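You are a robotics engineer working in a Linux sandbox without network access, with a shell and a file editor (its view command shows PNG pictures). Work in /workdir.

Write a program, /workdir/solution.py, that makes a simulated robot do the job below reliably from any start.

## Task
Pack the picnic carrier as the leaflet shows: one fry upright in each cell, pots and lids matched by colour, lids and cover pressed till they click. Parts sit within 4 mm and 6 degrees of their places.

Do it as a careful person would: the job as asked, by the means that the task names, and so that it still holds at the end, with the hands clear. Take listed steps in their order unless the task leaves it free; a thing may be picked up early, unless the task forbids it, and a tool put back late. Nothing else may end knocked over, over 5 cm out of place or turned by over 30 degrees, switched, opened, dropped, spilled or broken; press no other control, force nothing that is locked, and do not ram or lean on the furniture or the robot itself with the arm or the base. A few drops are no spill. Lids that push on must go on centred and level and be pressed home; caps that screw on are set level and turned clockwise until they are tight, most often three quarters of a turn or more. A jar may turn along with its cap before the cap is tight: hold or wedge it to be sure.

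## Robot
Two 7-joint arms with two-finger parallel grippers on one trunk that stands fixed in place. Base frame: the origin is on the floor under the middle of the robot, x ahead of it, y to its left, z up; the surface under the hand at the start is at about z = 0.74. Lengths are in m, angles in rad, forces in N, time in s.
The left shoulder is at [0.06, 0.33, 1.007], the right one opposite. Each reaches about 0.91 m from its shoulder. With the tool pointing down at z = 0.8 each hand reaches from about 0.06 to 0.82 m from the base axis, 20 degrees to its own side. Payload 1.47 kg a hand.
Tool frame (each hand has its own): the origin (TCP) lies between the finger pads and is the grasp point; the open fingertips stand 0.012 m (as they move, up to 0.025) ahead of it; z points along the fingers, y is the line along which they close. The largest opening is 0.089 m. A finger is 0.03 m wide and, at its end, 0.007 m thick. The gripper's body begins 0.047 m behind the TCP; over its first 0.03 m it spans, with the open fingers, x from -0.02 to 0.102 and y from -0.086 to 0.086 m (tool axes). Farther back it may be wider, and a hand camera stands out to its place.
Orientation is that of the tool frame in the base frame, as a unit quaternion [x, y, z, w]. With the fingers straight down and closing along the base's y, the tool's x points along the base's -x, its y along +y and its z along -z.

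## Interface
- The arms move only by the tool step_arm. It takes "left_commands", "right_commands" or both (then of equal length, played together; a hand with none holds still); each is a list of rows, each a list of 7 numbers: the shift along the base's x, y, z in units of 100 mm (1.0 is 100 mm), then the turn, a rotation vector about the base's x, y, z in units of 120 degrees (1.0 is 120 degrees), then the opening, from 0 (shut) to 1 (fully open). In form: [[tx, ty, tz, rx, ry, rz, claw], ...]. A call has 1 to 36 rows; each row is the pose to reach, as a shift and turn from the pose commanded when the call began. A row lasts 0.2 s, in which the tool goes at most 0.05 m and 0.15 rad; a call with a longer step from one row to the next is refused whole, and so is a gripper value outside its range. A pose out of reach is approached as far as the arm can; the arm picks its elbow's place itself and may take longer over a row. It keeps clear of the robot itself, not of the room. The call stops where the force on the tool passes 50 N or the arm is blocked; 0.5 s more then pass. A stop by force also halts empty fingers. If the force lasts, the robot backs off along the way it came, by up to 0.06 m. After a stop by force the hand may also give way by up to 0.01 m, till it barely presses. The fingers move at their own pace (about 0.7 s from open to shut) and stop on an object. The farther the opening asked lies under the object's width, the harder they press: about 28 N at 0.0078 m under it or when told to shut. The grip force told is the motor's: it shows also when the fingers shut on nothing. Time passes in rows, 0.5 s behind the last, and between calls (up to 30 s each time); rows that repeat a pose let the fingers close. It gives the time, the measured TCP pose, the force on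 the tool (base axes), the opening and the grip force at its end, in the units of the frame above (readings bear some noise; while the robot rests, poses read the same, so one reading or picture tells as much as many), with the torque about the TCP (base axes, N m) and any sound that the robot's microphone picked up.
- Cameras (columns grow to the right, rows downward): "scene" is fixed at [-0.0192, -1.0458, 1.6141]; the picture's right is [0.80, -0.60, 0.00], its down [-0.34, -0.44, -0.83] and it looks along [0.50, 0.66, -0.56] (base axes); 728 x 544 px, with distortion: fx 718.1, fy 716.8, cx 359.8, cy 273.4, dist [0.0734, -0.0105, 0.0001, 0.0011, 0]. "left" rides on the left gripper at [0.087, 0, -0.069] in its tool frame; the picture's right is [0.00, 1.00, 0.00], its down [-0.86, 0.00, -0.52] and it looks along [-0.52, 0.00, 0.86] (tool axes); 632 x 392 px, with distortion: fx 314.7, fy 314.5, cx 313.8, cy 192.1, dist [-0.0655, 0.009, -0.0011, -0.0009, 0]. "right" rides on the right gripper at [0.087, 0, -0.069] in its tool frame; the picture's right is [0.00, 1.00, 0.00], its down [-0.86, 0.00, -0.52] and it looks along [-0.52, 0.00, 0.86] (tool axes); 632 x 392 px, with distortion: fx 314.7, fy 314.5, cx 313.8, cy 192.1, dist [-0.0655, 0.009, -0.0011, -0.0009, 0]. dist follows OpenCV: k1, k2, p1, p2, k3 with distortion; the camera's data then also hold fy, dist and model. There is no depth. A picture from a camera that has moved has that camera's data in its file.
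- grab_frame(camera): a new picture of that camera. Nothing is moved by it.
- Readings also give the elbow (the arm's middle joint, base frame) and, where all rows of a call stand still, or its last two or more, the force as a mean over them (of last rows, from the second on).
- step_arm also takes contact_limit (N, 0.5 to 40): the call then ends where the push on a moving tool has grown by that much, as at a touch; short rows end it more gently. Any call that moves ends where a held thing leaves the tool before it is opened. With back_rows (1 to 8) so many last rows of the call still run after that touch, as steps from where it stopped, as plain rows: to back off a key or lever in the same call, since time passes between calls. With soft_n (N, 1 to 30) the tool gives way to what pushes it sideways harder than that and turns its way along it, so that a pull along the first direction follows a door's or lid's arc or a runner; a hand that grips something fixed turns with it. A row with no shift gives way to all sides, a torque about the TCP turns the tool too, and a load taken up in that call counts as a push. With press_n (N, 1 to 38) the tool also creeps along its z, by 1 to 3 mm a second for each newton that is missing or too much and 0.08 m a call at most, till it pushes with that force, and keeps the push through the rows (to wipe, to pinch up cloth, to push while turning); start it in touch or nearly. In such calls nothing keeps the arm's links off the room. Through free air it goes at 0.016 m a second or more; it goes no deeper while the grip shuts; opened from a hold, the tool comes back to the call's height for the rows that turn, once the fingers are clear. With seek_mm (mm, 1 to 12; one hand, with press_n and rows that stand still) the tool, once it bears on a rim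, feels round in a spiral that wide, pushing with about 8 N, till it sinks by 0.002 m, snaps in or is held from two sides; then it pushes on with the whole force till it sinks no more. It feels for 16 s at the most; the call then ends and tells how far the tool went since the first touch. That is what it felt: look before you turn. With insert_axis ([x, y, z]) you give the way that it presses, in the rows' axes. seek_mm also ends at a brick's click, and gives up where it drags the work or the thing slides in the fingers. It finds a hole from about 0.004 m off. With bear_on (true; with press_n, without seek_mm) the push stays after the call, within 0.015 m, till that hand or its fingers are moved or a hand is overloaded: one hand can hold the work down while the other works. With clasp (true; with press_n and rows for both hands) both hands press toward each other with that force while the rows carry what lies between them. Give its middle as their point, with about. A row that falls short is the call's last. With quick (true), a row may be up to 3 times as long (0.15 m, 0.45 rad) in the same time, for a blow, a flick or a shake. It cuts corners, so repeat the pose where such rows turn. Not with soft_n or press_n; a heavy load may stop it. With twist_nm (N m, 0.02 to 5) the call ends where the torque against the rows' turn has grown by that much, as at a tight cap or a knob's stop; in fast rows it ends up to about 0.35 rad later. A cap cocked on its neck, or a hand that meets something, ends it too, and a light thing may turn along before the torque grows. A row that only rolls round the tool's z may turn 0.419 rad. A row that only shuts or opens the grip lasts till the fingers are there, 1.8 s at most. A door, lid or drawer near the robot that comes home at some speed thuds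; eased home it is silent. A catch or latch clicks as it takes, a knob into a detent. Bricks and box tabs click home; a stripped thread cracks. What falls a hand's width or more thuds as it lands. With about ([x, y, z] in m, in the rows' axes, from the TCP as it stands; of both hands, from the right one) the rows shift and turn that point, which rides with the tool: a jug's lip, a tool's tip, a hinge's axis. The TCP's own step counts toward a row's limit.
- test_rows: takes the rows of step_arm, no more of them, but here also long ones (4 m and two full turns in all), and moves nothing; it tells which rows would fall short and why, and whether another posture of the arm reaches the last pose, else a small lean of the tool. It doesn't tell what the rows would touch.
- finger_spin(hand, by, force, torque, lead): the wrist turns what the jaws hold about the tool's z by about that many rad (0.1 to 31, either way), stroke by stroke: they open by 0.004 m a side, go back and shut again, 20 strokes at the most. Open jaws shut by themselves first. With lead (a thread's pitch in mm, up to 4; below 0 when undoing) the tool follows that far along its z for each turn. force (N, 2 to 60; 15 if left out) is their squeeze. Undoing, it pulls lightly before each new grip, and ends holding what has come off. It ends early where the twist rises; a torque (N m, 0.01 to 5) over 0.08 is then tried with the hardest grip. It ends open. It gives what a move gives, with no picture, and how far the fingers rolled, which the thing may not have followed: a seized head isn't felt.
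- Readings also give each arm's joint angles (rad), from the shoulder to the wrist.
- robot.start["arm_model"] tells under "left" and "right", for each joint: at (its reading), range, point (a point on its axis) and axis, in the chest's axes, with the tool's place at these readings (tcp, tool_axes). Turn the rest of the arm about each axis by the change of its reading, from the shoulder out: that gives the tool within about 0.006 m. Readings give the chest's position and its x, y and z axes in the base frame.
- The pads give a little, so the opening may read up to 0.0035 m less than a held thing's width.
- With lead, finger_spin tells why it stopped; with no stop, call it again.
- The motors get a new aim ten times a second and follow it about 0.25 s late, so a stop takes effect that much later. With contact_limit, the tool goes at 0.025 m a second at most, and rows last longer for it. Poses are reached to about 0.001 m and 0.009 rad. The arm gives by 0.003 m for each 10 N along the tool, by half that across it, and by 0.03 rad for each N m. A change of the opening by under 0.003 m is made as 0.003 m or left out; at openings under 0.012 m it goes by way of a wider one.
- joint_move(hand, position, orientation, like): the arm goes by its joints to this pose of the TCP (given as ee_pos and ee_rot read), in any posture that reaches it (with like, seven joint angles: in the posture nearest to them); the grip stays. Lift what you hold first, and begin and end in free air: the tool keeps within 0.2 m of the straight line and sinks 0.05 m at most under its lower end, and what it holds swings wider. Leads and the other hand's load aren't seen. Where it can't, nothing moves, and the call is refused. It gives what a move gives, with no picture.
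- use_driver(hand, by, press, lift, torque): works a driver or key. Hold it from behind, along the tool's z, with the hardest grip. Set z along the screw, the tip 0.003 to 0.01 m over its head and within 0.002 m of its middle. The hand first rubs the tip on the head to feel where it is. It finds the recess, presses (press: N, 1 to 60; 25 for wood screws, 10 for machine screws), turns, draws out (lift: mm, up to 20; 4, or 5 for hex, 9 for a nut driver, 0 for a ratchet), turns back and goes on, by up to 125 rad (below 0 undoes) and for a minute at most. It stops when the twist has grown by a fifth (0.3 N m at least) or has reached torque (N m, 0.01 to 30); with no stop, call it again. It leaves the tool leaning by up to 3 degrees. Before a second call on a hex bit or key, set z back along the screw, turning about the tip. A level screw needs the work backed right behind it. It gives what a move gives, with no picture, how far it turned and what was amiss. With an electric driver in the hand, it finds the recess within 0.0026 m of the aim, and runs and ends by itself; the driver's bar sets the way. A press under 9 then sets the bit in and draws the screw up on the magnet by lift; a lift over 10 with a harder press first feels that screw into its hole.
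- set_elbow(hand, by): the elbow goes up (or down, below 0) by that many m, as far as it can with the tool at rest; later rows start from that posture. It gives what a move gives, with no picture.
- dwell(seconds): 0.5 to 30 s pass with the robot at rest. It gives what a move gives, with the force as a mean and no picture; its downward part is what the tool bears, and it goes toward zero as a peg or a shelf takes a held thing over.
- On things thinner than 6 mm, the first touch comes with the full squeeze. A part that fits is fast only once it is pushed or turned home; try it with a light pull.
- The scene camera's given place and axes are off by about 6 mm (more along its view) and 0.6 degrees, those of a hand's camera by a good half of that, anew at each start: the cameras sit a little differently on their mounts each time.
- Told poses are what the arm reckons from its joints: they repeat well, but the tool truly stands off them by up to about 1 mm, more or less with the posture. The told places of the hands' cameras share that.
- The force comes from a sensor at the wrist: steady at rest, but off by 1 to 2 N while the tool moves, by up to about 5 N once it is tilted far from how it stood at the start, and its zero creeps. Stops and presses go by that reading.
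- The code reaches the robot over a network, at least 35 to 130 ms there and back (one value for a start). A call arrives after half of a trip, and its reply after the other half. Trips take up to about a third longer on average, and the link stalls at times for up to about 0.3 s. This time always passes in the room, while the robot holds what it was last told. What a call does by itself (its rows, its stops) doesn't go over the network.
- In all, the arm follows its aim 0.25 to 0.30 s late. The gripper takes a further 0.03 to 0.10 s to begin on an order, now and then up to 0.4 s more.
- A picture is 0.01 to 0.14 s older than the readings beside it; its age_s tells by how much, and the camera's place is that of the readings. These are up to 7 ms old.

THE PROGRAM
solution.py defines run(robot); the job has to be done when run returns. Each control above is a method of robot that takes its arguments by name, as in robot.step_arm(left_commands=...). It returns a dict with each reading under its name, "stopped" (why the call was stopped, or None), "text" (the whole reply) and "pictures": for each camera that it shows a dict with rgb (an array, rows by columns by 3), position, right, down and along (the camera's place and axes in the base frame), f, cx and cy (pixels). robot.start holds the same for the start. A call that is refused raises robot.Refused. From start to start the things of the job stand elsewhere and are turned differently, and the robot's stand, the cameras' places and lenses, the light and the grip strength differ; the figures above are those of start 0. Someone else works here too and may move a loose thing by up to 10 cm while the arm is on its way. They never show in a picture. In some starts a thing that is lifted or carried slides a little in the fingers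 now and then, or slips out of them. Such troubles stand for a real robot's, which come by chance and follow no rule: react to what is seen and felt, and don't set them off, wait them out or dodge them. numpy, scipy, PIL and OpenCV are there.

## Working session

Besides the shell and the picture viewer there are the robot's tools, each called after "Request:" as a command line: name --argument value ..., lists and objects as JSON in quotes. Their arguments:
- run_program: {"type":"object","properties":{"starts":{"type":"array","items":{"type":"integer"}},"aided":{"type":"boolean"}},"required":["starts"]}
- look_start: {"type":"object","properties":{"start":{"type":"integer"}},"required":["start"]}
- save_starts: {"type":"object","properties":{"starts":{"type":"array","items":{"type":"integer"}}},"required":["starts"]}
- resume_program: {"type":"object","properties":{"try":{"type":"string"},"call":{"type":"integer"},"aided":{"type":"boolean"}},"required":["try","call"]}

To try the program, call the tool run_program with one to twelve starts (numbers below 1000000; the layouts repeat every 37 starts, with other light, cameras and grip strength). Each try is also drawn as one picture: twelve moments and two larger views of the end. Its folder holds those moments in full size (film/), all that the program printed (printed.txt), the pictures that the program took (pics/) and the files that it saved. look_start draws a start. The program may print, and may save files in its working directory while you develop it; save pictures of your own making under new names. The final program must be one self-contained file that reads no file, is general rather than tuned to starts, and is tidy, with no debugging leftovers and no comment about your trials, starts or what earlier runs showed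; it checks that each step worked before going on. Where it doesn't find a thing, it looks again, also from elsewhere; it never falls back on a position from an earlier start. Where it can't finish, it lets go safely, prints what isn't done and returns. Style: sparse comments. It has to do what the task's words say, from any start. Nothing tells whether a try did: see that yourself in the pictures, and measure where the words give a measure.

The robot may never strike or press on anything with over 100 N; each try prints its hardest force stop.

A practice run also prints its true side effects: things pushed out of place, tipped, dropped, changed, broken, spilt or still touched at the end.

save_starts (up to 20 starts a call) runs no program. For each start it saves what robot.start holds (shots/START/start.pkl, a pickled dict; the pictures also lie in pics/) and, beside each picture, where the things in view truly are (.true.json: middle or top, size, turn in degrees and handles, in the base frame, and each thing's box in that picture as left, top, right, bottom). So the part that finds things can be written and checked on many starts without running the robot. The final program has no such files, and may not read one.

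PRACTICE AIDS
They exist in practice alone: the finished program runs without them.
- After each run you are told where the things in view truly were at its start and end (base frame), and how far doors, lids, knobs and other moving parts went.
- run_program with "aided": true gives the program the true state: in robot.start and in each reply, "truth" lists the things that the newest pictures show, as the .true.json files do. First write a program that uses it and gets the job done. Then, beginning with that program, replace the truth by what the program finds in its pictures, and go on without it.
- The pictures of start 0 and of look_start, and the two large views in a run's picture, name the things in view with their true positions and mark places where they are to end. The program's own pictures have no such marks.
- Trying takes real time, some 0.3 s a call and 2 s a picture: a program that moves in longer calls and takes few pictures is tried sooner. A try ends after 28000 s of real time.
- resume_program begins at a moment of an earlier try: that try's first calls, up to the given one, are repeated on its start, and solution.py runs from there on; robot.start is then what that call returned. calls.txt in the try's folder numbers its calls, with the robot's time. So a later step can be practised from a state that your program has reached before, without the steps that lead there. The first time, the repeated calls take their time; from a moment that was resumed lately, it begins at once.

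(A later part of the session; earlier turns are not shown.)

```bash
cd /workdir && cat src/60_job.py
```

```text
# ---------------------------------------------------------------- the job

def cloud_of(arm):
    """Points on the hand and on what it holds, in the tool frame."""
    cloud = [*hand(round(arm.width), 2), hand(round(arm.width if arm.load else arm.wish), 2)[0]]
    if arm.load:
        low, high = arm.load.shape.centre - arm.load.shape.half, arm.load.shape.centre + arm.load.shape.half
        box = [(low[0], high[0], low[1], high[1], z) for z in (low[2], high[2])]
        cloud.append(apply(arm.load.local, skin(box, 9)))
    return np.vstack(cloud)


def over(T, other):
    """T at the height of another pose."""
    return shifted(T, z=other[2, 3] - T[2, 3])


class Job(Scene):
    def __init__(self, robot):
        super().__init__()
        self.arms = [Arm(robot, "left"), Arm(robot, "right")]
        self.active = None

    # moving

    def use(self, arm):
        if self.active is not arm:
            self.park()
        self.active, self.floor = arm, arm.floor

    def handy(self, point):
        """Put the arm to use that is best placed to look at a point."""
        arm = min(self.arms, key=lambda a: (not a.load, norm(point - a.shoulder) - 80 * (a is self.active)))
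        self.use(arm)
        return arm

    def park(self):
        if arm := self.active:
            with suppress(Trouble):
                self.travel(arm, arm.rest)
            with suppress(Trouble):
                arm.unwind()
            self.active = None

    def retreat(self):
        if arm := self.active:
            with suppress(Trouble):
                self.back_off(arm, min(25, self.floor + 250 - arm.T[2, 3]))
            if arm.twisted:
                self.park()

    @contextmanager
    def attempt(self):
        """After a mishap in the block, tell of it and get clear."""
        try:
            yield
        except Trouble as trouble:
            print(trouble)
            self.retreat()

    def forgive(self):
        for arm in self.arms:
            arm.shunned.clear()

    def clear_of(self, arm, T):
        """The pose T, raised until the hand and its load are clear of everything."""
        relief = self.relief(arm.load)
        for _ in range(2):
            T = arm.within_reach(shifted(T, z=max(relief.rise(T, cloud_of(arm), 12) + 12, 0)), 4)
        return T

    def rise(self, arm):
        clear = self.clear_of(arm, arm.T)
        if clear[2, 3] > arm.T[2, 3] + 2:
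            arm.go(arm.within_reach(shifted(arm.T, z=min(40, clear[2, 3] - arm.T[2, 3])), 2), clear, step=20)

    def travel(self, arm, goal):
        """Rise clear of everything and move over it to a clear pose at or above the goal."""
        self.rise(arm)
        goal, cruise = self.clear_of(arm, goal), self.floor + (20 if arm.load else 115)
        if gap(arm.T, goal) > 3:
            arm.go(*route(arm, goal, self.relief(arm.load), cloud_of(arm), cruise), step=30 if arm.load else 45)

    def descend(self, arm, T, touch, slow=6):
        """Go straight down to T until something is touched; returns how far short of T the tool stopped."""
        height = max(arm.T[2, 3] - T[2, 3], 0)
        if gap(arm.T, over(T, arm.T)) > 3:
            arm.go(arm.within_reach(over(T, arm.T), 1), step=20)
        heights = [height, *np.arange(height, slow, -5), *np.arange(min(slow, height), 0, -2), 0]
        arm.go(*(arm.within_reach(shifted(T, z=h), 1) for h in heights), step=8, touch=touch)
        return arm.T[2, 3] - T[2, 3]

    def back_off(self, arm, height):
        arm.go(arm.within_reach(shifted(arm.T, z=height), 1), step=12)

    # looking

    def look(self, arm):
        """A picture, without the haze of the clear cover once that lies between the camera and the base."""
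        return arm.look(0.35 * (self.cover.carrier is not None))

    def sweep_table(self, shift=0):
        self.park()
        views = []
        for arm in self.arms:
            for x, y in (540, 380), (720, 350), (720, 40), (540, 70):
                T = tool(0, 0, 0, 0, 31)
                point = np.array([x - shift, (y + 2 * shift) * arm.sign, TABLE])
                arm.go(arm.within_reach(shifted(T, *(point - apply(T @ arm.camera, [0, 0, 410])))))
                views.append(arm.look())
            arm.grey = table_grey(views[-4:]) if arm.grey is None else arm.grey
            arm.go(arm.rest)
            arm.unwind()
        return views

    def survey(self):
        for arm in self.arms[::-1]:
            arm.go(shifted(arm.T, z=max(1050 - arm.T[2, 3], 0)), arm.rest)
            arm.unwind()
        views = self.sweep_table()
        if not self.find(self.base, views, WORKSPACE):
            views += self.sweep_table(50)
            if not self.find(self.base, views, WORKSPACE):
                raise Trouble("the base is not to be seen")
        self.find(self.leaflet, views, WORKSPACE)
        for arm in self.arms:
            self.use(arm)
            close = []
            for bearing, lean, distance, aside in ((110, 0, 250, 70), (20, 20, 300, -120), (0, 10, 300, 120),
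                                                   (-80, 0, 230, -60), (-145, 0, 280, 0)):
                self.travel(arm, arm.aiming(self.base.centre, arm.sign * bearing, lean, distance, arm.sign * aside))
                close.append(arm.look())
            T, _ = calibrate(arm, close, self.base.T, [])
            self.base.put(T)
            arm.floor = T[2, 3]
        for view in views:
            view.cache.clear()
        self.floor = np.mean([arm.floor for arm in self.arms])
        self.find(self.leaflet, views, WORKSPACE)
        if self.find_all(views):
            views += self.sweep_table(50)
            for thing in self.find_all(views):
                thing.last = self.base.centre
        self.chart(views)

    def circle(self, point, distance=280, arm=None):
        """Pictures of a point from three sides."""
        arm, views = arm or self.handy(point), []
        for bearing in sorted((-100, 0, 100), reverse=bool(arm.bearing(arm.T) > 0)):
            self.travel(arm, arm.aiming(np.r_[point[:2], self.floor + 20], bearing, 0 if bearing else 5, distance))
            if not arm.load and arm.wish < SPAN:
                arm.grip(SPAN)
            views.append(self.look(arm))
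        return views

    def recover(self, thing):
        """Find a thing that is not where it was thought to be."""
        self.forgive()
        for wide in False, True:
            views = self.sweep_table() if wide else self.circle(thing.last)
            self.update(views, thing.last)
            if self.relocate(thing, views, WORKSPACE if wide else around(thing.last, 190)):
                return
        raise Trouble(f"the {thing.name} is not to be seen")

    def check_home(self, home, view):
        """Refit what a thing is to go into."""
        whole = self.base if home.rides(self.base) else home
        if not self.follow(whole, [view]):
            if not self.follow(whole, self.circle(whole.centre, 330)):
                raise Trouble(f"the {whole.name} is not to be seen")
        elif home is not whole:
            self.refit(home, [view], 1.2, 1.2, 0.7)

    def check_upright(self, fry, arm):
        """Whether a fry is seen standing, from straight above."""
        for bearing in 0, 30, -30:
            centre = fry.centre
            T = tool(0, 0, 0, np.degrees(arm.azimuth(centre)) + bearing, 20)
            self.travel(arm, shifted(T, *centre + 185 * UP - (T @ arm.camera)[:3, 3]))
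            view = arm.look()
            if fry.seat is not None:
                self.check_home(fry.home, view)
            if norm(fry.centre - centre) < 10 and self.stands(fry, view):
                return True
        return False

    def check_grip(self, arm, view):
        """Refit the held thing, which may have slid in the fingers; returns whether it is seen there."""
        def refit(*spread):
            return fit(thing.shape, start, [view], self.others(thing), freedom(*spread))

        thing, start = arm.load, arm.T @ arm.grasp
        if thing.shape is FRY:
            axes = np.c_[np.cross(arm.T[:3, 1], start[:3, 2]), arm.T[:3, 1], start[:3, 2]]
            T, q = refit((0.5, 0.5, 4), (4, 0, 0), axes, apply(start, FRY.centre) - apply(arm.T, (0, 0, 20)))
        else:
            T, q = refit((1.3, 0.6, 1.3), (0.6, 1.5, 0.6), arm.T)
            slid, better = refit((12, 0.6, 12), (0.6, 22, 0.6), arm.T) if q < 0.7 else (T, q)
            if better > max(q + 0.22, 0.45):
                T, q, arm.grasp = slid, better, inv(arm.T) @ slid
        thing.put(T if q > 0.3 else start, arm)
        return q > 0.3 or thing.shape is not FRY

    # handling

    def choose(self, thing):
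        """The best way to move a thing: home if it can be, else to where it can be gripped anew."""
        arms = {arm: 0.8 * (arm is not self.active) for arm in self.arms}
        relief, starts, goals = self.relief(thing), self.starts(thing), self.goals(thing)
        racked = thing.carrier is self.rack
        goals += [] if racked else self.slots(thing)
        best = best_plan(arms, thing.shape, starts, goals, relief)
        least = best.cost - 8
        for spot in (self.slots(thing) if racked else self.parking(thing)) if least > 10 else ():
            there = best_plan(arms, thing.shape, starts, [spot], relief)
            if there.cost < least and apart(thing.shape, spot.pose, thing.T) > 15:
                onward = best_plan(arms, thing.shape, variants(thing.shape, [spot]), goals, relief).cost
                aimless = 100 + angle(spot.pose[:3, 2], goals[0].pose[:3, 2]) + 20 * RANDOM.random()
                if there.cost + min(onward, aimless) < least:
                    best, least = there, there.cost + min(onward, aimless)
        if best.arm is None:
            if thing.seat is None:
                self.drag(thing)
            raise Trouble(f"no grip on the {thing.name}")
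        return best

    @staticmethod
    def vantage(thing, T):
        """A pose behind a grip from which the camera sees the thing well."""
        if T[2, 0] < -0.1 or T[2, 0] > 0.6:
            T = tool(*thing.centre, heading(T), 30 * (T[2, 0] > 0))
        return T @ pose(z=apply(inv(T), thing.centre)[2] - 55 - 1.1 * thing.shape.radius)

    def study(self, thing, arm, vantage):
        """Look at a thing from close by; returns whether it was where it was thought to be."""
        views, before = [], thing.T
        standing = thing.shape is FRY and abs(before[2, 2]) > 0.98
        if standing and self.check_upright(thing, arm):
            return True
        if standing or thing.askew:
            views += self.circle(thing.centre, 200, arm)
        elif thing.carrier is self.rack:
            self.travel(arm, min((vantage @ pose(y=y) for y in (-75, 75)), key=lambda T: -arm.slack(T)))
            views.append(arm.look())
        self.travel(arm, vantage)
        views.append(arm.look())
        self.update(views, arm.T[:3, 3])
        if thing.seat is not None:
            self.check_home(thing.home, views[-1])
        elif not self.follow(thing, views):
            thing.lose()
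            raise Trouble(f"the {thing.name} is not where it was")
        elif thing.last is not None:
            self.turn_over(thing, views)
        return apart(thing.shape, before, thing.T) < 12

    def take(self, thing, choose):
        """Look at a thing and grip it by the plan that choose gives."""
        seen = None
        for attempt in range(8):
            plan = choose(thing)
            arm, pick, place = plan.arm, plan.pick.tool, plan.place.tool
            if attempt == 0 and arm.twisted:
                self.park()
            self.use(arm)
            self.rise(arm)
            vantage, lifted, lowering = (arm.within_reach(T, 4) for T in (
                self.vantage(thing, pick), shifted(pick, z=60), shifted(place, z=60)))
            if not arm.can(vantage, lifted, pick, lifted, lowering, place):
                arm.shunned.append(place if arm.can(vantage, lifted, pick) else pick)
                if arm.twisted:
                    self.park()
                continue
            arm.wish = plan.pick.opening
            if seen is arm:
                break
            seen = arm if self.study(thing, arm, vantage) else None
        else:
            raise Trouble(f"no way to the {thing.name}")
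        self.travel(arm, pick)
        if self.descend(arm, pick, 5, 2) > 2:
            arm.shunned.append(pick)
            raise Trouble(f"something is in the way of the {thing.name}")
        if thing.shape in DIVIDERS and plan.width > 10:
            # Feel for what it lies on, and leave room for the tips to advance as they close.
            self.descend(arm, shifted(pick, z=-9), 2, 9)
            self.back_off(arm, (tip_depth(arm.width) - tip_depth(plan.width)) * pick[2, 2] - 0.7)
        arm.grip(0)
        if not max(plan.width - 4.5, 0.45 * plan.width) < arm.width < plan.width + 4.5:
            arm.grip(plan.pick.opening)
            arm.shunned.append(pick)
            raise Trouble(f"the grip on the {thing.name} missed")
        return plan

    def lift(self, thing):
        """Pick a thing up; returns the spot that it is meant for."""
        plan = self.take(thing, self.choose)
        arm, start = plan.arm, plan.pick.spot.pose if thing.seat is None else thing.T
        leaving = start[:3, 2] if thing.carrier is self.rack and start[2, 2] > 0.9 else UP
        arm.load, arm.hold, arm.origin = thing, plan.width, plan.pick
        arm.grasp = inv(over(plan.pick.tool, arm.T)) @ start
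        thing.put(arm.T @ arm.grasp, arm)
        arm.go(arm.within_reach(shifted(arm.T, *16 * leaving), 1), step=8)
        return plan.place.spot

    def placing(self, arm, spots):
        """How to bring the held thing to one of the spots, or just over it, with the grip as it is."""
        grips, relief = Grips(arm.width, inv(arm.load.local)[None], None), self.relief(arm.load)
        for z in 0, 2, 4, 7:
            raised = [spot._replace(pose=shifted(spot.pose, z=z), drop=spot.drop + z) for spot in spots]
            if (stop := Stops(arm, None, grips, raised, relief, NARROW).best(0)).tool is not None:
                break
        return stop

    def release(self, arm, opening, T, carrier=None, seat=None):
        thing, arm.load = arm.load, None
        thing.put(T, carrier, seat)
        arm.grip(opening)

    def set_down(self, arm, spot=None):
        """Put the held thing down: at the given spot, else at a free one, else where it came from."""
        thing = arm.load
        others = (variants(thing.shape, spots) for spots in (self.slots(thing), self.parking(thing)))
        for spots in filter(None, [spot and [spot], *others]):
            if thing.shape in DIVIDERS and abs(spots[0].pose[2, 1]) < 0.5:
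                if self.insert(arm, self.rack, spots, 17):
                    return
            elif (stop := self.placing(arm, spots)).tool is not None:
                break
        else:
            stop = arm.origin
        self.travel(arm, stop.tool)
        self.descend(arm, shifted(stop.tool, z=-6 * (stop.spot.drop < 8)), 3, 14)
        self.release(arm, stop.opening, shifted(stop.spot.pose, z=-stop.spot.drop))
        if stop is arm.origin:
            thing.lose()

    def hover(self, arm, home, spots, entry, checked):
        """Bring the held thing just over one of the spots in a home's frame, by sight; returns the stop, or None."""
        thing = arm.load
        stop = self.placing(arm, carried(home.T, spots))
        for _ in range(6):
            if stop.tool is None:
                break
            chosen = carried(inv(home.T), [stop.spot])
            if gap(arm.T, over(stop.tool, arm.T), 100) > 8:
                self.travel(arm, stop.tool)
            low = shifted(stop.tool, z=entry - stop.spot.drop)
            if arm.T[2, 3] > low[2, 3] + 12 and checked:
                self.descend(arm, low, 5, 0)
            view = self.look(arm)
            if not self.check_grip(arm, view):
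                break
            self.check_home(home, view)
            stop, checked = self.placing(arm, carried(home.T, chosen)), True
            if stop.tool is None:
                stop = self.placing(arm, carried(home.T, spots))
            elif gap(arm.T, over(stop.tool, arm.T), 100) < 8 and arm.T[2, 3] < low[2, 3] + 14:
                return stop
        return None

    def insert(self, arm, home, spots, entry):
        """Put the held thing into a home, starting from a height over one of the spots; returns whether it went in."""
        thing, spots = arm.load, carried(inv(home.T), spots)
        tries = (0, 0), (0, 0), (1.5, 0), (-1.5, 0), (0, 1.5), (0, -1.5), (3.2, 0), (-3.2, 0)
        if home is self.rack:
            tries = [(0, y) for y in (0, 1.2, -1.2, 2.4, -2.4, 3.6, -3.6)]
        for k, (x, y) in enumerate(tries[:1 if thing.shape is FRY else None]):
            if (stop := self.hover(arm, home, spots, entry, k > 0)) is None:
                break
            across, drop = (home.T if home is self.rack else stop.tool)[:2, 1], stop.spot.drop
            target = shifted(stop.tool, *(y * across + x * across[::-1] * (-1, 1)), -3)
            short = self.descend(arm, target, 4) - 3
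            if short + drop < np.clip(entry - 15, 7, 30) or short < 2:
                self.release(arm, stop.opening, shifted(stop.spot.pose, z=-drop), home, stop.spot.seat)
                return True
            self.back_off(arm, max(entry - drop - short, 6))
        return False

    def move(self, thing):
        """Carry a thing home, or to where it can be gripped anew; returns whether it is home."""
        spot = None if thing.carrier in self.arms else self.lift(thing)
        self.use(thing.carrier)
        for arm in self.arms:
            arm.clicks = 0
        if spot and spot.seat is None:
            self.set_down(self.active, spot)
        elif not self.insert(self.active, thing.home, variants(thing.shape, self.goals(thing)), thing.entry):
            self.set_down(self.active)
        return thing.seat is not None

    def touch(self, thing, spots, force):
        """Bear on one of the spots on a thing with shut fingers; returns the arm and its pose just clear of there."""
        relief, stops = self.relief(thing), []
        for arm in self.arms:
            options = Stops(arm, None, POKES, spots, relief, [0])
            stops += [(options.best(g), POKES.costs[g] + 6 * (arm is not self.active), arm)
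                      for g in np.argsort(options.bounds + POKES.costs)[:6]]
        stop, _, arm = min(stops, key=lambda s: s[0].cost + s[1])
        if stop.tool is None:
            raise Trouble(f"the {thing.name} cannot be reached")
        self.use(arm)
        self.travel(arm, shifted(stop.tool, z=thing.drops[-1] + 8))
        arm.grip(0)
        self.descend(arm, shifted(stop.tool, z=-6 - force), force, force + 10)
        return arm, stop.tool

    def press(self, thing, force):
        """Press on the middle of a thing's top; returns how far above its seat it stayed, roughly."""
        arm, clear = self.touch(thing, [Spot(thing.T @ pose(z=2 * thing.shape.half[2]))], force)
        proud = arm.T[2, 3] - clear[2, 3] + 3
        arm.go(arm.within_reach(shifted(clear, z=10), 1), step=10)
        return proud

    def drag(self, thing):
        """Slide a thing that cannot be gripped toward open space, with the fingertips on its top."""
        own = Relief([(thing.shape, thing.T)], np.float32(0)).maps[0]
        points = np.c_[np.argwhere(own) + CORNER, own[own > 0]][::11]
        taken = ~self.bare | (self.relief(thing).maps[0] > apply(thing.T, thing.shape.corners)[:, 2].min() + 4)
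        room = cv2.distanceTransform((~taken).astype(np.uint8), cv2.DIST_L2, 5)
        shift = max(slides(points, taken, 130) or 15 * SIDES,
                    key=lambda s: np.minimum(room[cells_of(points + s)], 70).mean() - 0.1 * norm(s) + RANDOM.random())
        spots = [Spot(pose(*p), norm(p - thing.centre) / 8) for p in points[::len(points) // 40 + 1]]
        try:
            arm, _ = self.touch(thing, spots, 3)
            start = shifted(arm.T, z=-2)
            arm.go(start, arm.within_reach(shifted(start, *shift)), step=5, touch=12)
            thing.put(shifted(thing.T, *(arm.T - start)[:3, 3]))
        finally:
            thing.lose()

    def fasten(self, thing):
        """Press a thing home if it needs that; returns whether it is."""
        if thing.shape is SHORT:
            return any(self.press(thing, force) < 2.5 for force in (6, 14))
        for force in (24, 34) if thing in (*self.lids, self.cover) else ():
            self.press(thing, force)
            if any(arm.clicks for arm in self.arms):
                break
        else:
            return thing not in (*self.lids, self.cover)
        return True

    def inspect(self, thing):
        """Whether pictures show a thing at its seat."""
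        arm = self.active or self.handy(thing.centre)
        if thing.shape is FRY:
            return self.check_upright(thing, arm)
        self.travel(arm, self.vantage(thing, arm.T))
        view = self.look(arm)
        self.check_home(thing.home, view)
        if self.refit(thing, [view], 2, 2):
            return True
        views = self.circle(thing.centre, 220)
        return self.follow(self.base, views) and self.refit(thing, views, 2, 2, 0.25)

    def pack(self, thing):
        """Bring a thing home, whatever state it is in; returns whether that worked."""
        self.forgive()
        for _ in range(12):
            with self.attempt():
                if thing.T is None:
                    self.recover(thing)
                if thing.seat is None and not self.move(thing):
                    continue
                if self.fasten(thing) and self.inspect(thing):
                    return True
                thing.lose()
                raise Trouble(f"the {thing.name} does not sit right")
        return False

    def straighten(self, fry):
        """Set a fry anew while it stands off the middle of its cell; returns whether it is still packed."""
        for _ in range(3):
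            if not fry.astray():
                break
            with self.attempt():
                self.move(fry)
            if not self.pack(fry):
                return False
        return True

    def draw_near(self):
        """Slide the carrier by its holder toward the arm that serves the rack, if it is at the end of its reach."""
        def slack(point):
            return arm.slack(tool(*point[:2], self.floor + 140, 0))

        def choose(holder):
            plan = best_plan({a: 0 for a in self.arms}, HOLDER, self.starts(holder), [Spot(holder.T)], self.relief(holder))
            if plan.arm is None:
                raise Trouble("no grip on the holder")
            return plan

        arm = min(self.arms, key=lambda a: norm(self.long.centre - a.shoulder))
        centre = self.holder.centre
        if slack(centre) > 12:
            return
        rim = apply(self.base.T, pieces(outline(91, 72, 0), 6)[:, :3])
        taken = ~self.bare | (self.relief(self.base).maps[12] > self.floor + 1)
        if shifts := [s for s in slides(rim, taken, 260) if slack(centre + s) > slack(centre) + 5]:
            shift = max(shifts, key=lambda s: min(slack(centre + s), 45) - 0.1 * norm(s))
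            arm = self.take(self.holder, choose).arm
            start = arm.T
            try:
                arm.go(shifted(start, *shift), step=5, touch=18)
            finally:
                self.base.put(shifted(self.base.T, *(arm.T - start)[:3, 3]))
                arm.grip(arm.width + 10)
            self.inspect(self.holder)

    def work(self):
        """Pack the parts in the leaflet's order; returns those that are not done."""
        todo = list(self.parts)
        try:
            self.survey()
            while todo:
                if todo[0] is self.long:
                    with self.attempt():
                        self.draw_near()
                if todo[0].shape is FRY:
                    todo[:-1] = sorted(todo[:-1], key=lambda fry: np.inf if fry.T is None else fry.centre[0])
                if todo[0] is self.cover and not all(self.pack(fry) and self.straighten(fry) for fry in self.fries):
                    break
                if not self.pack(todo[0]) or todo[0].shape is FRY and not self.straighten(todo[0]):
                    break
                todo.pop(0)
        except Trouble as trouble:
            print(trouble)
        for arm in self.arms:
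            if arm.load:
                self.use(arm)
                with suppress(Trouble):
                    self.set_down(arm)
        self.park()
        return todo or [fry for fry in self.fries if fry.astray(4, 6)]


def run(robot):
    left = Job(robot).work()
    print("not done: " + ", ".join(thing.name for thing in left) if left else "the carrier is packed")
```

```bash
cd /workdir && cat src/10_geometry.py
```

```text
"""Pack the picnic carrier. Lengths are in mm; poses are 4x4 matrices in the robot's base frame."""
from collections import namedtuple
from contextlib import contextmanager, suppress
from copy import copy
from functools import cache
from itertools import combinations, product

import cv2
import numpy as np
from numpy.linalg import inv, norm
from scipy.ndimage import gaussian_filter, gaussian_filter1d, maximum_filter1d
from scipy.spatial.transform import Rotation

TABLE = 740.5
SPAN = 88.9
UP = np.array([0.0, 0.0, 1.0])


class Trouble(Exception):
    """A step did not work out."""


# ---------------------------------------------------------------- geometry

def rot(vector):
    return Rotation.from_rotvec(vector).as_matrix()


def rotvec(R):
    return Rotation.from_matrix(R[:3, :3]).as_rotvec()


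def pose(x=0.0, y=0.0, z=0.0, yaw=0.0, pitch=0.0, roll=0.0):
    T = np.eye(4)
    T[:3, :3] = Rotation.from_euler("ZYX", [yaw, pitch, roll], degrees=True).as_matrix()
    T[:3, 3] = x, y, z
    return T


def apply(T, points):
    return np.asarray(points, float) @ T[:3, :3].T + T[:3, 3]


def shifted(T, x=0.0, y=0.0, z=0.0):
    T = T.copy()
    T[:3, 3] += x, y, z
    return T


def twisted(T, twist, about):
    """T shifted by twist[:3] and turned by twist[3:] about a point."""
    M = np.eye(4)
    M[:3, :3] = rot(twist[3:])
    M[:3, 3] = about + twist[:3] - M[:3, :3] @ about
    return M @ T


def angle(a, b):
    return np.degrees(np.arccos(np.clip(a @ b, -1, 1)))


def heading(T):
    return np.degrees(np.arctan2(T[1, 0], T[0, 0]))


def gap(A, B, lever=50):
    """Distance between two poses, with their turn counted at the end of a lever."""
    return norm(A[:3, 3] - B[:3, 3]) + lever * norm(rotvec(A @ inv(B)))


def block(hx, hy, z0, z1, x=0.0, y=0.0, r=0.0):
    return x, y, hx, hy, z0, z1, r


def drum(r, z0, z1, x=0.0, y=0.0):
    return block(r, r, z0, z1, x, y, r)


def frame(hx, hy, wall, z0, z1):
    w = wall / 2
    return [b for s in (-1, 1) for b in (block(w, hy, z0, z1, x=s * (hx - w)), block(hx, w, z0, z1, y=s * (hy - w)))]


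def outline(hx, hy, z, x=0.0, y=0.0, r=0.0):
    """Closed polyline of a level rectangle with rounded corners."""
    arc = np.linspace(0, np.pi / 2, 1 if r == 0 else 4 if r < 12 else 11)
    points = [(x + sx * (hx - r) + r * np.cos(a), y + sy * (hy - r) + r * np.sin(a), z)
              for k, (sx, sy) in enumerate(((1, 1), (-1, 1), (-1, -1), (1, -1))) for a in arc + k * np.pi / 2]
    return np.array(points + points[:1])


def circle(r, z, x=0.0, y=0.0):
    return outline(r, r, z, x, y, r)


def posts(hx, hy, z0, z1):
    return [np.array([(x, y, z0), (x, y, z1)]) for x in (-hx, hx) for y in (-hy, hy)]


def lathe(*profile):
    return np.vstack([circle(r, z) for r, z in profile])


def pillow(hx, hy, z0, z1, r):
    """Vertices of a box with rounded edges."""
    steps = [(r * (1 - np.sin(a)), r * (1 - np.cos(a))) for a in (0.15, 0.8, np.pi / 2)]
    return np.vstack([outline(hx - i, hy - i, z, r=r - i) for i, d in steps for z in (z0 + d, z1 - d)])


def pieces(line, step):
    """Middles and directions of the short pieces of a polyline."""
    out = []
    for a, b in zip(line[:-1], line[1:]):
        length = norm(b - a)
        if length > 0.01:
            n = int(length / step) + 1
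            out += [[*(a + (b - a) * (k + 0.5) / n), *((b - a) / length)] for k in range(n)]
    return np.array(out)


def lattice(xs, ys, zs):
    return np.array(list(product(xs, ys, zs)), float)


SIDES = np.array([(np.cos(a), np.sin(a), 0) for a in np.arange(16) * np.pi / 8 + 1e-6])
PLANES = np.vstack([SIDES, (1e-6, 0, 1), (1e-6, 0, -1)])


class Shape:
    """A rigid thing: its solids, the edges that show, and where it has which colour."""

    def __init__(self, solids, paint, lines=(), hull=None, clear=(), rests=((0, 0),), spin=180, ends=False, step=5.0):
        self.solids = [*solids, *clear]
        self.colour = next(iter(paint))
        self.paint, self.hull, self.spin, self.ends, self.step = paint, hull, spin, ends, step
        self.rests = [pose(pitch=pitch, roll=roll) for pitch, roll in rests]
        self.prisms = [np.vstack([outline(hx, hy, z, x, y, r) for z in (z0, z1)]) for x, y, hx, hy, z0, z1, r in self.solids]
        self.corners = np.vstack(self.prisms)
        self.centre = (self.corners.max(0) + self.corners.min(0)) / 2
        self.half = self.corners.max(0) - self.centre
        self.radius = norm(self.corners - self.centre, axis=1).max()
        self.bounds = np.array([(p @ PLANES.T).max(0) - 0.35 - 0.02 * solid[6] for p, solid in zip(self.prisms, self.solids)])
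        self.opaque, self.members = len(solids), [(self, np.eye(4))]
        lines = [line if isinstance(line, tuple) else (line, self.colour) for line in lines]
        marks = [(pieces(np.array(line, float), max(3.0, self.radius / 16)), colour) for line, colour in lines]
        self.lines = np.vstack([np.zeros((0, 6))] + [m for m, _ in marks])
        self.line_colours = np.array([colour for m, colour in marks for _ in m], "U8")
        self.twins = [pose(yaw=a) for a in range(0, 360, spin or 15)]
        self.twins += [twisted(T, np.array([0, 0, 0, np.pi, 0, 0]), self.centre) for T in self.twins if ends]

    def hides(self, T, points, eye, clear=False):
        """Which points the shape at T hides from the eye, counting its clear parts or not."""
        out = np.zeros(len(points), bool)
        back = inv(T)
        start, ray = apply(back, points), apply(back, eye) - apply(back, points)
        ray /= norm(ray, axis=1)[:, None]
        along = np.maximum(((self.centre - start) * ray).sum(1), 0)
        near = norm(start + ray * along[:, None] - self.centre, axis=1) < self.radius
        rate = (ray[near] @ PLANES.T)[:, None] + 1e-12
        t = (self.bounds[:None if clear else self.opaque] - (start[near] @ PLANES.T)[:, None]) / rate
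        enter, leave = np.where(rate < 0, t, 0.3).max(2), np.where(rate > 0, t, 1e9).min(2)
        out[near] = (enter < leave).any(1)
        return out

    def holds(self, T, points):
        """Which points lie inside the shape at T."""
        return ((apply(inv(T), points) @ PLANES.T)[:, None] < self.bounds).all(2).any(1)

    def resting(self, T, floor):
        return shifted(T, z=floor - apply(T, self.corners)[:, 2].min())

    def set_at(self, T, x, y, floor):
        return self.resting(shifted(T, *((x, y) - apply(T, self.centre)[:2])), floor)

    def levelled(self, T):
        """T set straight on the face that the shape stands on."""
        up = T[2, :3] * (abs(T[2, :3]) > 0.17)
        return twisted(T, np.r_[0, 0, 0, np.cross(T[:3, :3] @ up / norm(up), (0, 0, 1))], apply(T, self.centre))

    def joined(self, members):
        """This shape together with others that sit in it."""
        whole = copy(self)
        whole.members = self.members + members
        whole.paint = self.paint | {part.colour: apply(local, part.paint[part.colour])
                                    for part, local in members if part.colour != "white"}
        return whole

    def chunks(self, T):
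        """Convex clouds that make up the shape at T, cut short where it slopes."""
        for prism, solid in zip(self.prisms, self.solids):
            count = 1 + int((solid[5] - solid[4]) / 8 * (0.08 < abs(T[2, 2]) < 0.995))
            low, high = np.split(prism, 2)
            for k in range(count):
                yield apply(T, np.vstack([low + (high - low) * (k + i) / count for i in (0, 1)]))


RINGS = {"white": -55, "purple": 0, "yellow": 55}
LYING = ((0, 0), (0, 90), (0, 180))


def base_shape():
    rings = [(x, 37) for x in RINGS.values()]
    solids = [block(89.8, 70.8, 0, 6), *frame(91, 72, 8, 4, 15.8), *frame(84.3, 65.3, 2, 6, 28),
              block(82, 1.4, 6, 25.5, y=9.6), block(1.4, 36, 6, 25.5, 23.6, -27), block(29, 1.4, 6, 25.5, 53, -16.5),
              drum(22, 6, 24, 53.6, -40.6), *(drum(25.6, 6, 22, x, y) for x, y in rings)]
    lines = [outline(89.9, 70.9, 0), outline(91, 72, 15.8), outline(82.3, 63.3, 28), circle(22, 24, 53.6, -40.6),
             *((circle(25.6, 22, x, 37), colour) for colour, x in RINGS.items())]
    for s in (-1.4, 1.4):
        lines += [[(-82, 9.6 + s, 25.5), (82, 9.6 + s, 25.5)], [(23.6 + s, -63, 25.5), (23.6 + s, 8, 25.5)],
                  [(26, -16.5 + s, 25.5), (82, -16.5 + s, 25.5)]]
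    paint = {"teal": pieces(outline(84, 65, 16), 16)[:, :3]}
    paint.update({colour: circle(23.5, 21, x, 37)[:-1:4] for colour, x in RINGS.items() if colour != "white"})
    return Shape(solids, paint, lines, spin=360, step=9)


def pot_shape(colour):
    profile = (19, 0), (19.8, 2), (21.3, 33), (21.9, 39), (21, 42)
    return Shape([drum(19.5, 0, 20), drum(21.4, 20, 41.5)], {colour: lathe((19.5, 41), (19.5, 40), (17, 24), (16, 8))[::7]},
                 [circle(18.4, 42)], lathe(*profile), rests=LYING, spin=0)


def lid_shape(colour):
    profile = (25.3, 0.5), (25.3, 10.5), (24.4, 12)
    return Shape([drum(25.3, 0, 11.6)], {colour: lathe((22, 11), (12, 11))[::5]}, [circle(24.4, 12)], lathe(*profile),
                 rests=LYING[:2], spin=0)


def divider_shape(half, slots, mouth):
    lines = [[(x + s, y, mouth), (x + s, y, 25)] for x in slots for s in (-1.7, 1.7) for y in (-1.5, 1.5)]
    lines += [[(-half, y, 50), (half, y, 50)] for y in (-1.5, 1.5)]
    lines += 3 * [[(x, -1.5, z), (x, 1.5, z)] for x in (-half, half) for z in (0, 50)]
    paint = np.vstack([lattice(np.linspace(4 - half, half - 4, n), [0], zs) for n, zs in ((5, [6, 28]), (12, [49.9]))])
    return Shape([block(half, 1.5, 0, 50)], {"card": paint},
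                 lines, lattice([-half, half], [-1.5, 1.5], [0, 50]), rests=((0, 90),), step=4)


BASE = base_shape()
POTS = {colour: pot_shape(colour) for colour in RINGS}
LIDS = {colour: lid_shape(colour) for colour in RINGS}
LID_FACE = Shape([drum(25.3, 0, 11.6)], {"card": None}, [circle(20, 12)])
LONG = divider_shape(47.5, (-16.5, 16.5), 48)
SHORT = divider_shape(31, (0,), 2)
DIVIDERS = LONG, SHORT
SHAKER = Shape([drum(17, 0, 66)], {"green": lathe((14, 62), (7, 65))[::6], "beige": lathe((12, 12))[::6]},
               [circle(17, 52)], lathe((16.5, 0), (17, 1), (17, 62.3), (13.5, 66)), rests=LYING, spin=0, step=4)
ICE = Shape([block(27, 10, 0, 62, r=4)], {"blue": lattice([-23, 0, 23], [-7, 7], [5, 31, 58])},
            hull=pillow(27, 10, 0, 62, 4), rests=((0, 0), (0, 90), (90, 0)), ends=True, step=4)
HOLDER = Shape([block(50, 33.5, 0, 4), *frame(51, 34.5, 2.6, 1, 50)],
               {"red": lattice([-47, -16, 16, 47], [-31, 31], [5, 46])},
               [outline(51, 34.5, 50), outline(48.8, 32.3, 50), outline(50.6, 34.1, 1), *posts(51, 34.5, 4, 50)],
               rests=((0, 0), (0, 90), (90, 0), (0, 180)), step=6)
FRY = Shape([block(9.6, 10.2, 0, 76, r=3)], {"gold": lattice([-6, 6], [-6, 6], [5, 27, 49, 71])},
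            hull=pillow(9.1, 9.3, 0.5, 75.5, 3.5), rests=((90, 0), (0, 0)), spin=90, ends=True, step=4)
# A fry seen from either end: only the faces across its x are parallel.
FRY_ENDS = [Shape(FRY.solids, {"gold": lattice([-4, 4], [-4, 4], [75])}, spin=30,
                  hull=np.array([(-x, y, z) for y, x in section for z in (50, 74)]))
            for section in (((-10.1, -5.5), (-7.3, -9.1), (7, -9.1), (10.6, -5.2), (5.5, 9.7), (-3, 9.7), (-7, 8.3)),
                            ((-10.4, -4.5), (-7.3, -9.2), (7, -9.3), (10.4, -4.5), (6.5, 8.8), (0, 9.8), (-7.1, 8)))]
COVER = Shape([block(38.4, 7.5, 82, 104.5, r=2), *frame(89.1, 70.1, 3.1, 0, 11.5)],
              {"teal": np.vstack([lattice(np.linspace(-33, 33, 8), [-4, 4], [97]), pieces(outline(88, 69, 6), 30)[:, :3]])},
              [outline(hx, hx - 19, z) for hx in (89.1, 86) for z in (0, 11.5)], pillow(38.4, 7.5, 82.5, 104.5, 2.5),
              clear=[block(88.7, 69.7, 0, 81.7)], rests=((0, 0), (0, 90), (90, 0)), step=5)
SLOTS = 40, 0, -40
RACK = Shape([block(42, 59, 0, 6), *(block(42, h, 6, 17.5, y=s * y) for h, y in ((17.5, 20), (8.2, 50.8)) for s in (-1, 1))],
             {"wood": lattice([-36, 0, 36], [-53, -25, -12, 12, 25, 53], [15])},
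             [outline(42, 59, 17.5), outline(42, 59, 0),
              *([(-42, y + s, 17.5), (42, y + s, 17.5)] for y in SLOTS for s in (-2.2, 2.2))], step=6)
RAILS = -75.8, -31.8, 31.8, 75.8
TRAY = Shape([block(105, 71, 0, 2), *frame(114, 80, 8, 0, 12.5), *(block(3.5, 70, 0, 12.5, x) for x in RAILS)],
             {"steel": pieces(outline(105, 71, 10), 22)[:, :3]},
             [outline(114, 80, 12.5, r=18), *([(x + s, 15, 12), (x + s, 60, 12)] for x in RAILS for s in (-2.6, 2.6))],
             step=10)
LEAFLET = Shape([block(2, 212, -3, 303, x=2)],
                {"white": np.vstack([lattice([0], np.linspace(-200, 200, 12), [10]), lattice([0], [-204, 204], [50, 100, 150])])},
                [[(0, -212, 303), (0, -212, 0), (0, 212, 0), (0, 212, 303)]], rests=((30, 0),), spin=360, step=10)


def tip_depth(opening):
    return np.interp(opening, [0, 22, 49, 70, 89], [24.5, 25, 23, 18.5, 12])


def gripper(opening):
    """Convex pieces of the hand in its tool frame, each between two rectangles (x0, x1, y0, y1, z); fingers first."""
    h, tip = opening / 2, tip_depth(opening)
    y, z = (np.interp(opening, [0, 22, 49, 89], v) for v in ([49, 60, 69, 83], [-38, -43, -50, -70]))
    finger = [((-15, 15, h, h + 6.5, tip), (-15, 15, h, h + 6.5, tip - 8.6)),
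              ((-15, 15, h, h + 12, tip - 8.6), (-15, 15, h, h + 12, tip - 38)),
              ((-15, 15, h, h + 16, tip - 38), (-11, 11, h * 0.5 + 5, y, min(z, tip - 55)))]
    finger += [tuple((x0, x1, -y1, -y0, z) for x0, x1, y0, y1, z in piece) for piece in finger]
    return finger + [((-11, 11, -y, y, min(z, -47)), (-11, 11, -y, y, z - 22)),
                     ((-24, 30, -51, 51, -47), (-37, 37, -45, 45, -150)),
                     ((-57, -30, -16, 16, -78), (-57, -30, -16, 16, -118)),
                     ((90, 100, -16, 16, -62), (72, 113, -16, 16, -82)),
                     ((72, 113, -16, 16, -82), (30, 60, -16, 16, -150)),
                     ((-42, 42, -42, 42, -150), (-48, 48, -48, 48, -260))]


def skin(piece, spacing):
    """Points on the surface of a piece of the hand."""
    (a, b), size = np.array(piece, float), np.abs(np.diff(piece[0][:4]))[::2]
    counts = [int(s / spacing) + 2 for s in (*size, abs(a[4] - b[4]))]
    grid = lattice(*(np.linspace(0, 1, n) for n in counts))
    u, v, w = grid[((grid == 0) | (grid == 1)).any(1)].T
    x0, x1, y0, y1, z = (a + (b - a) * w[:, None]).T
    return np.c_[x0 + (x1 - x0) * u, y0 + (y1 - y0) * v, z]
```

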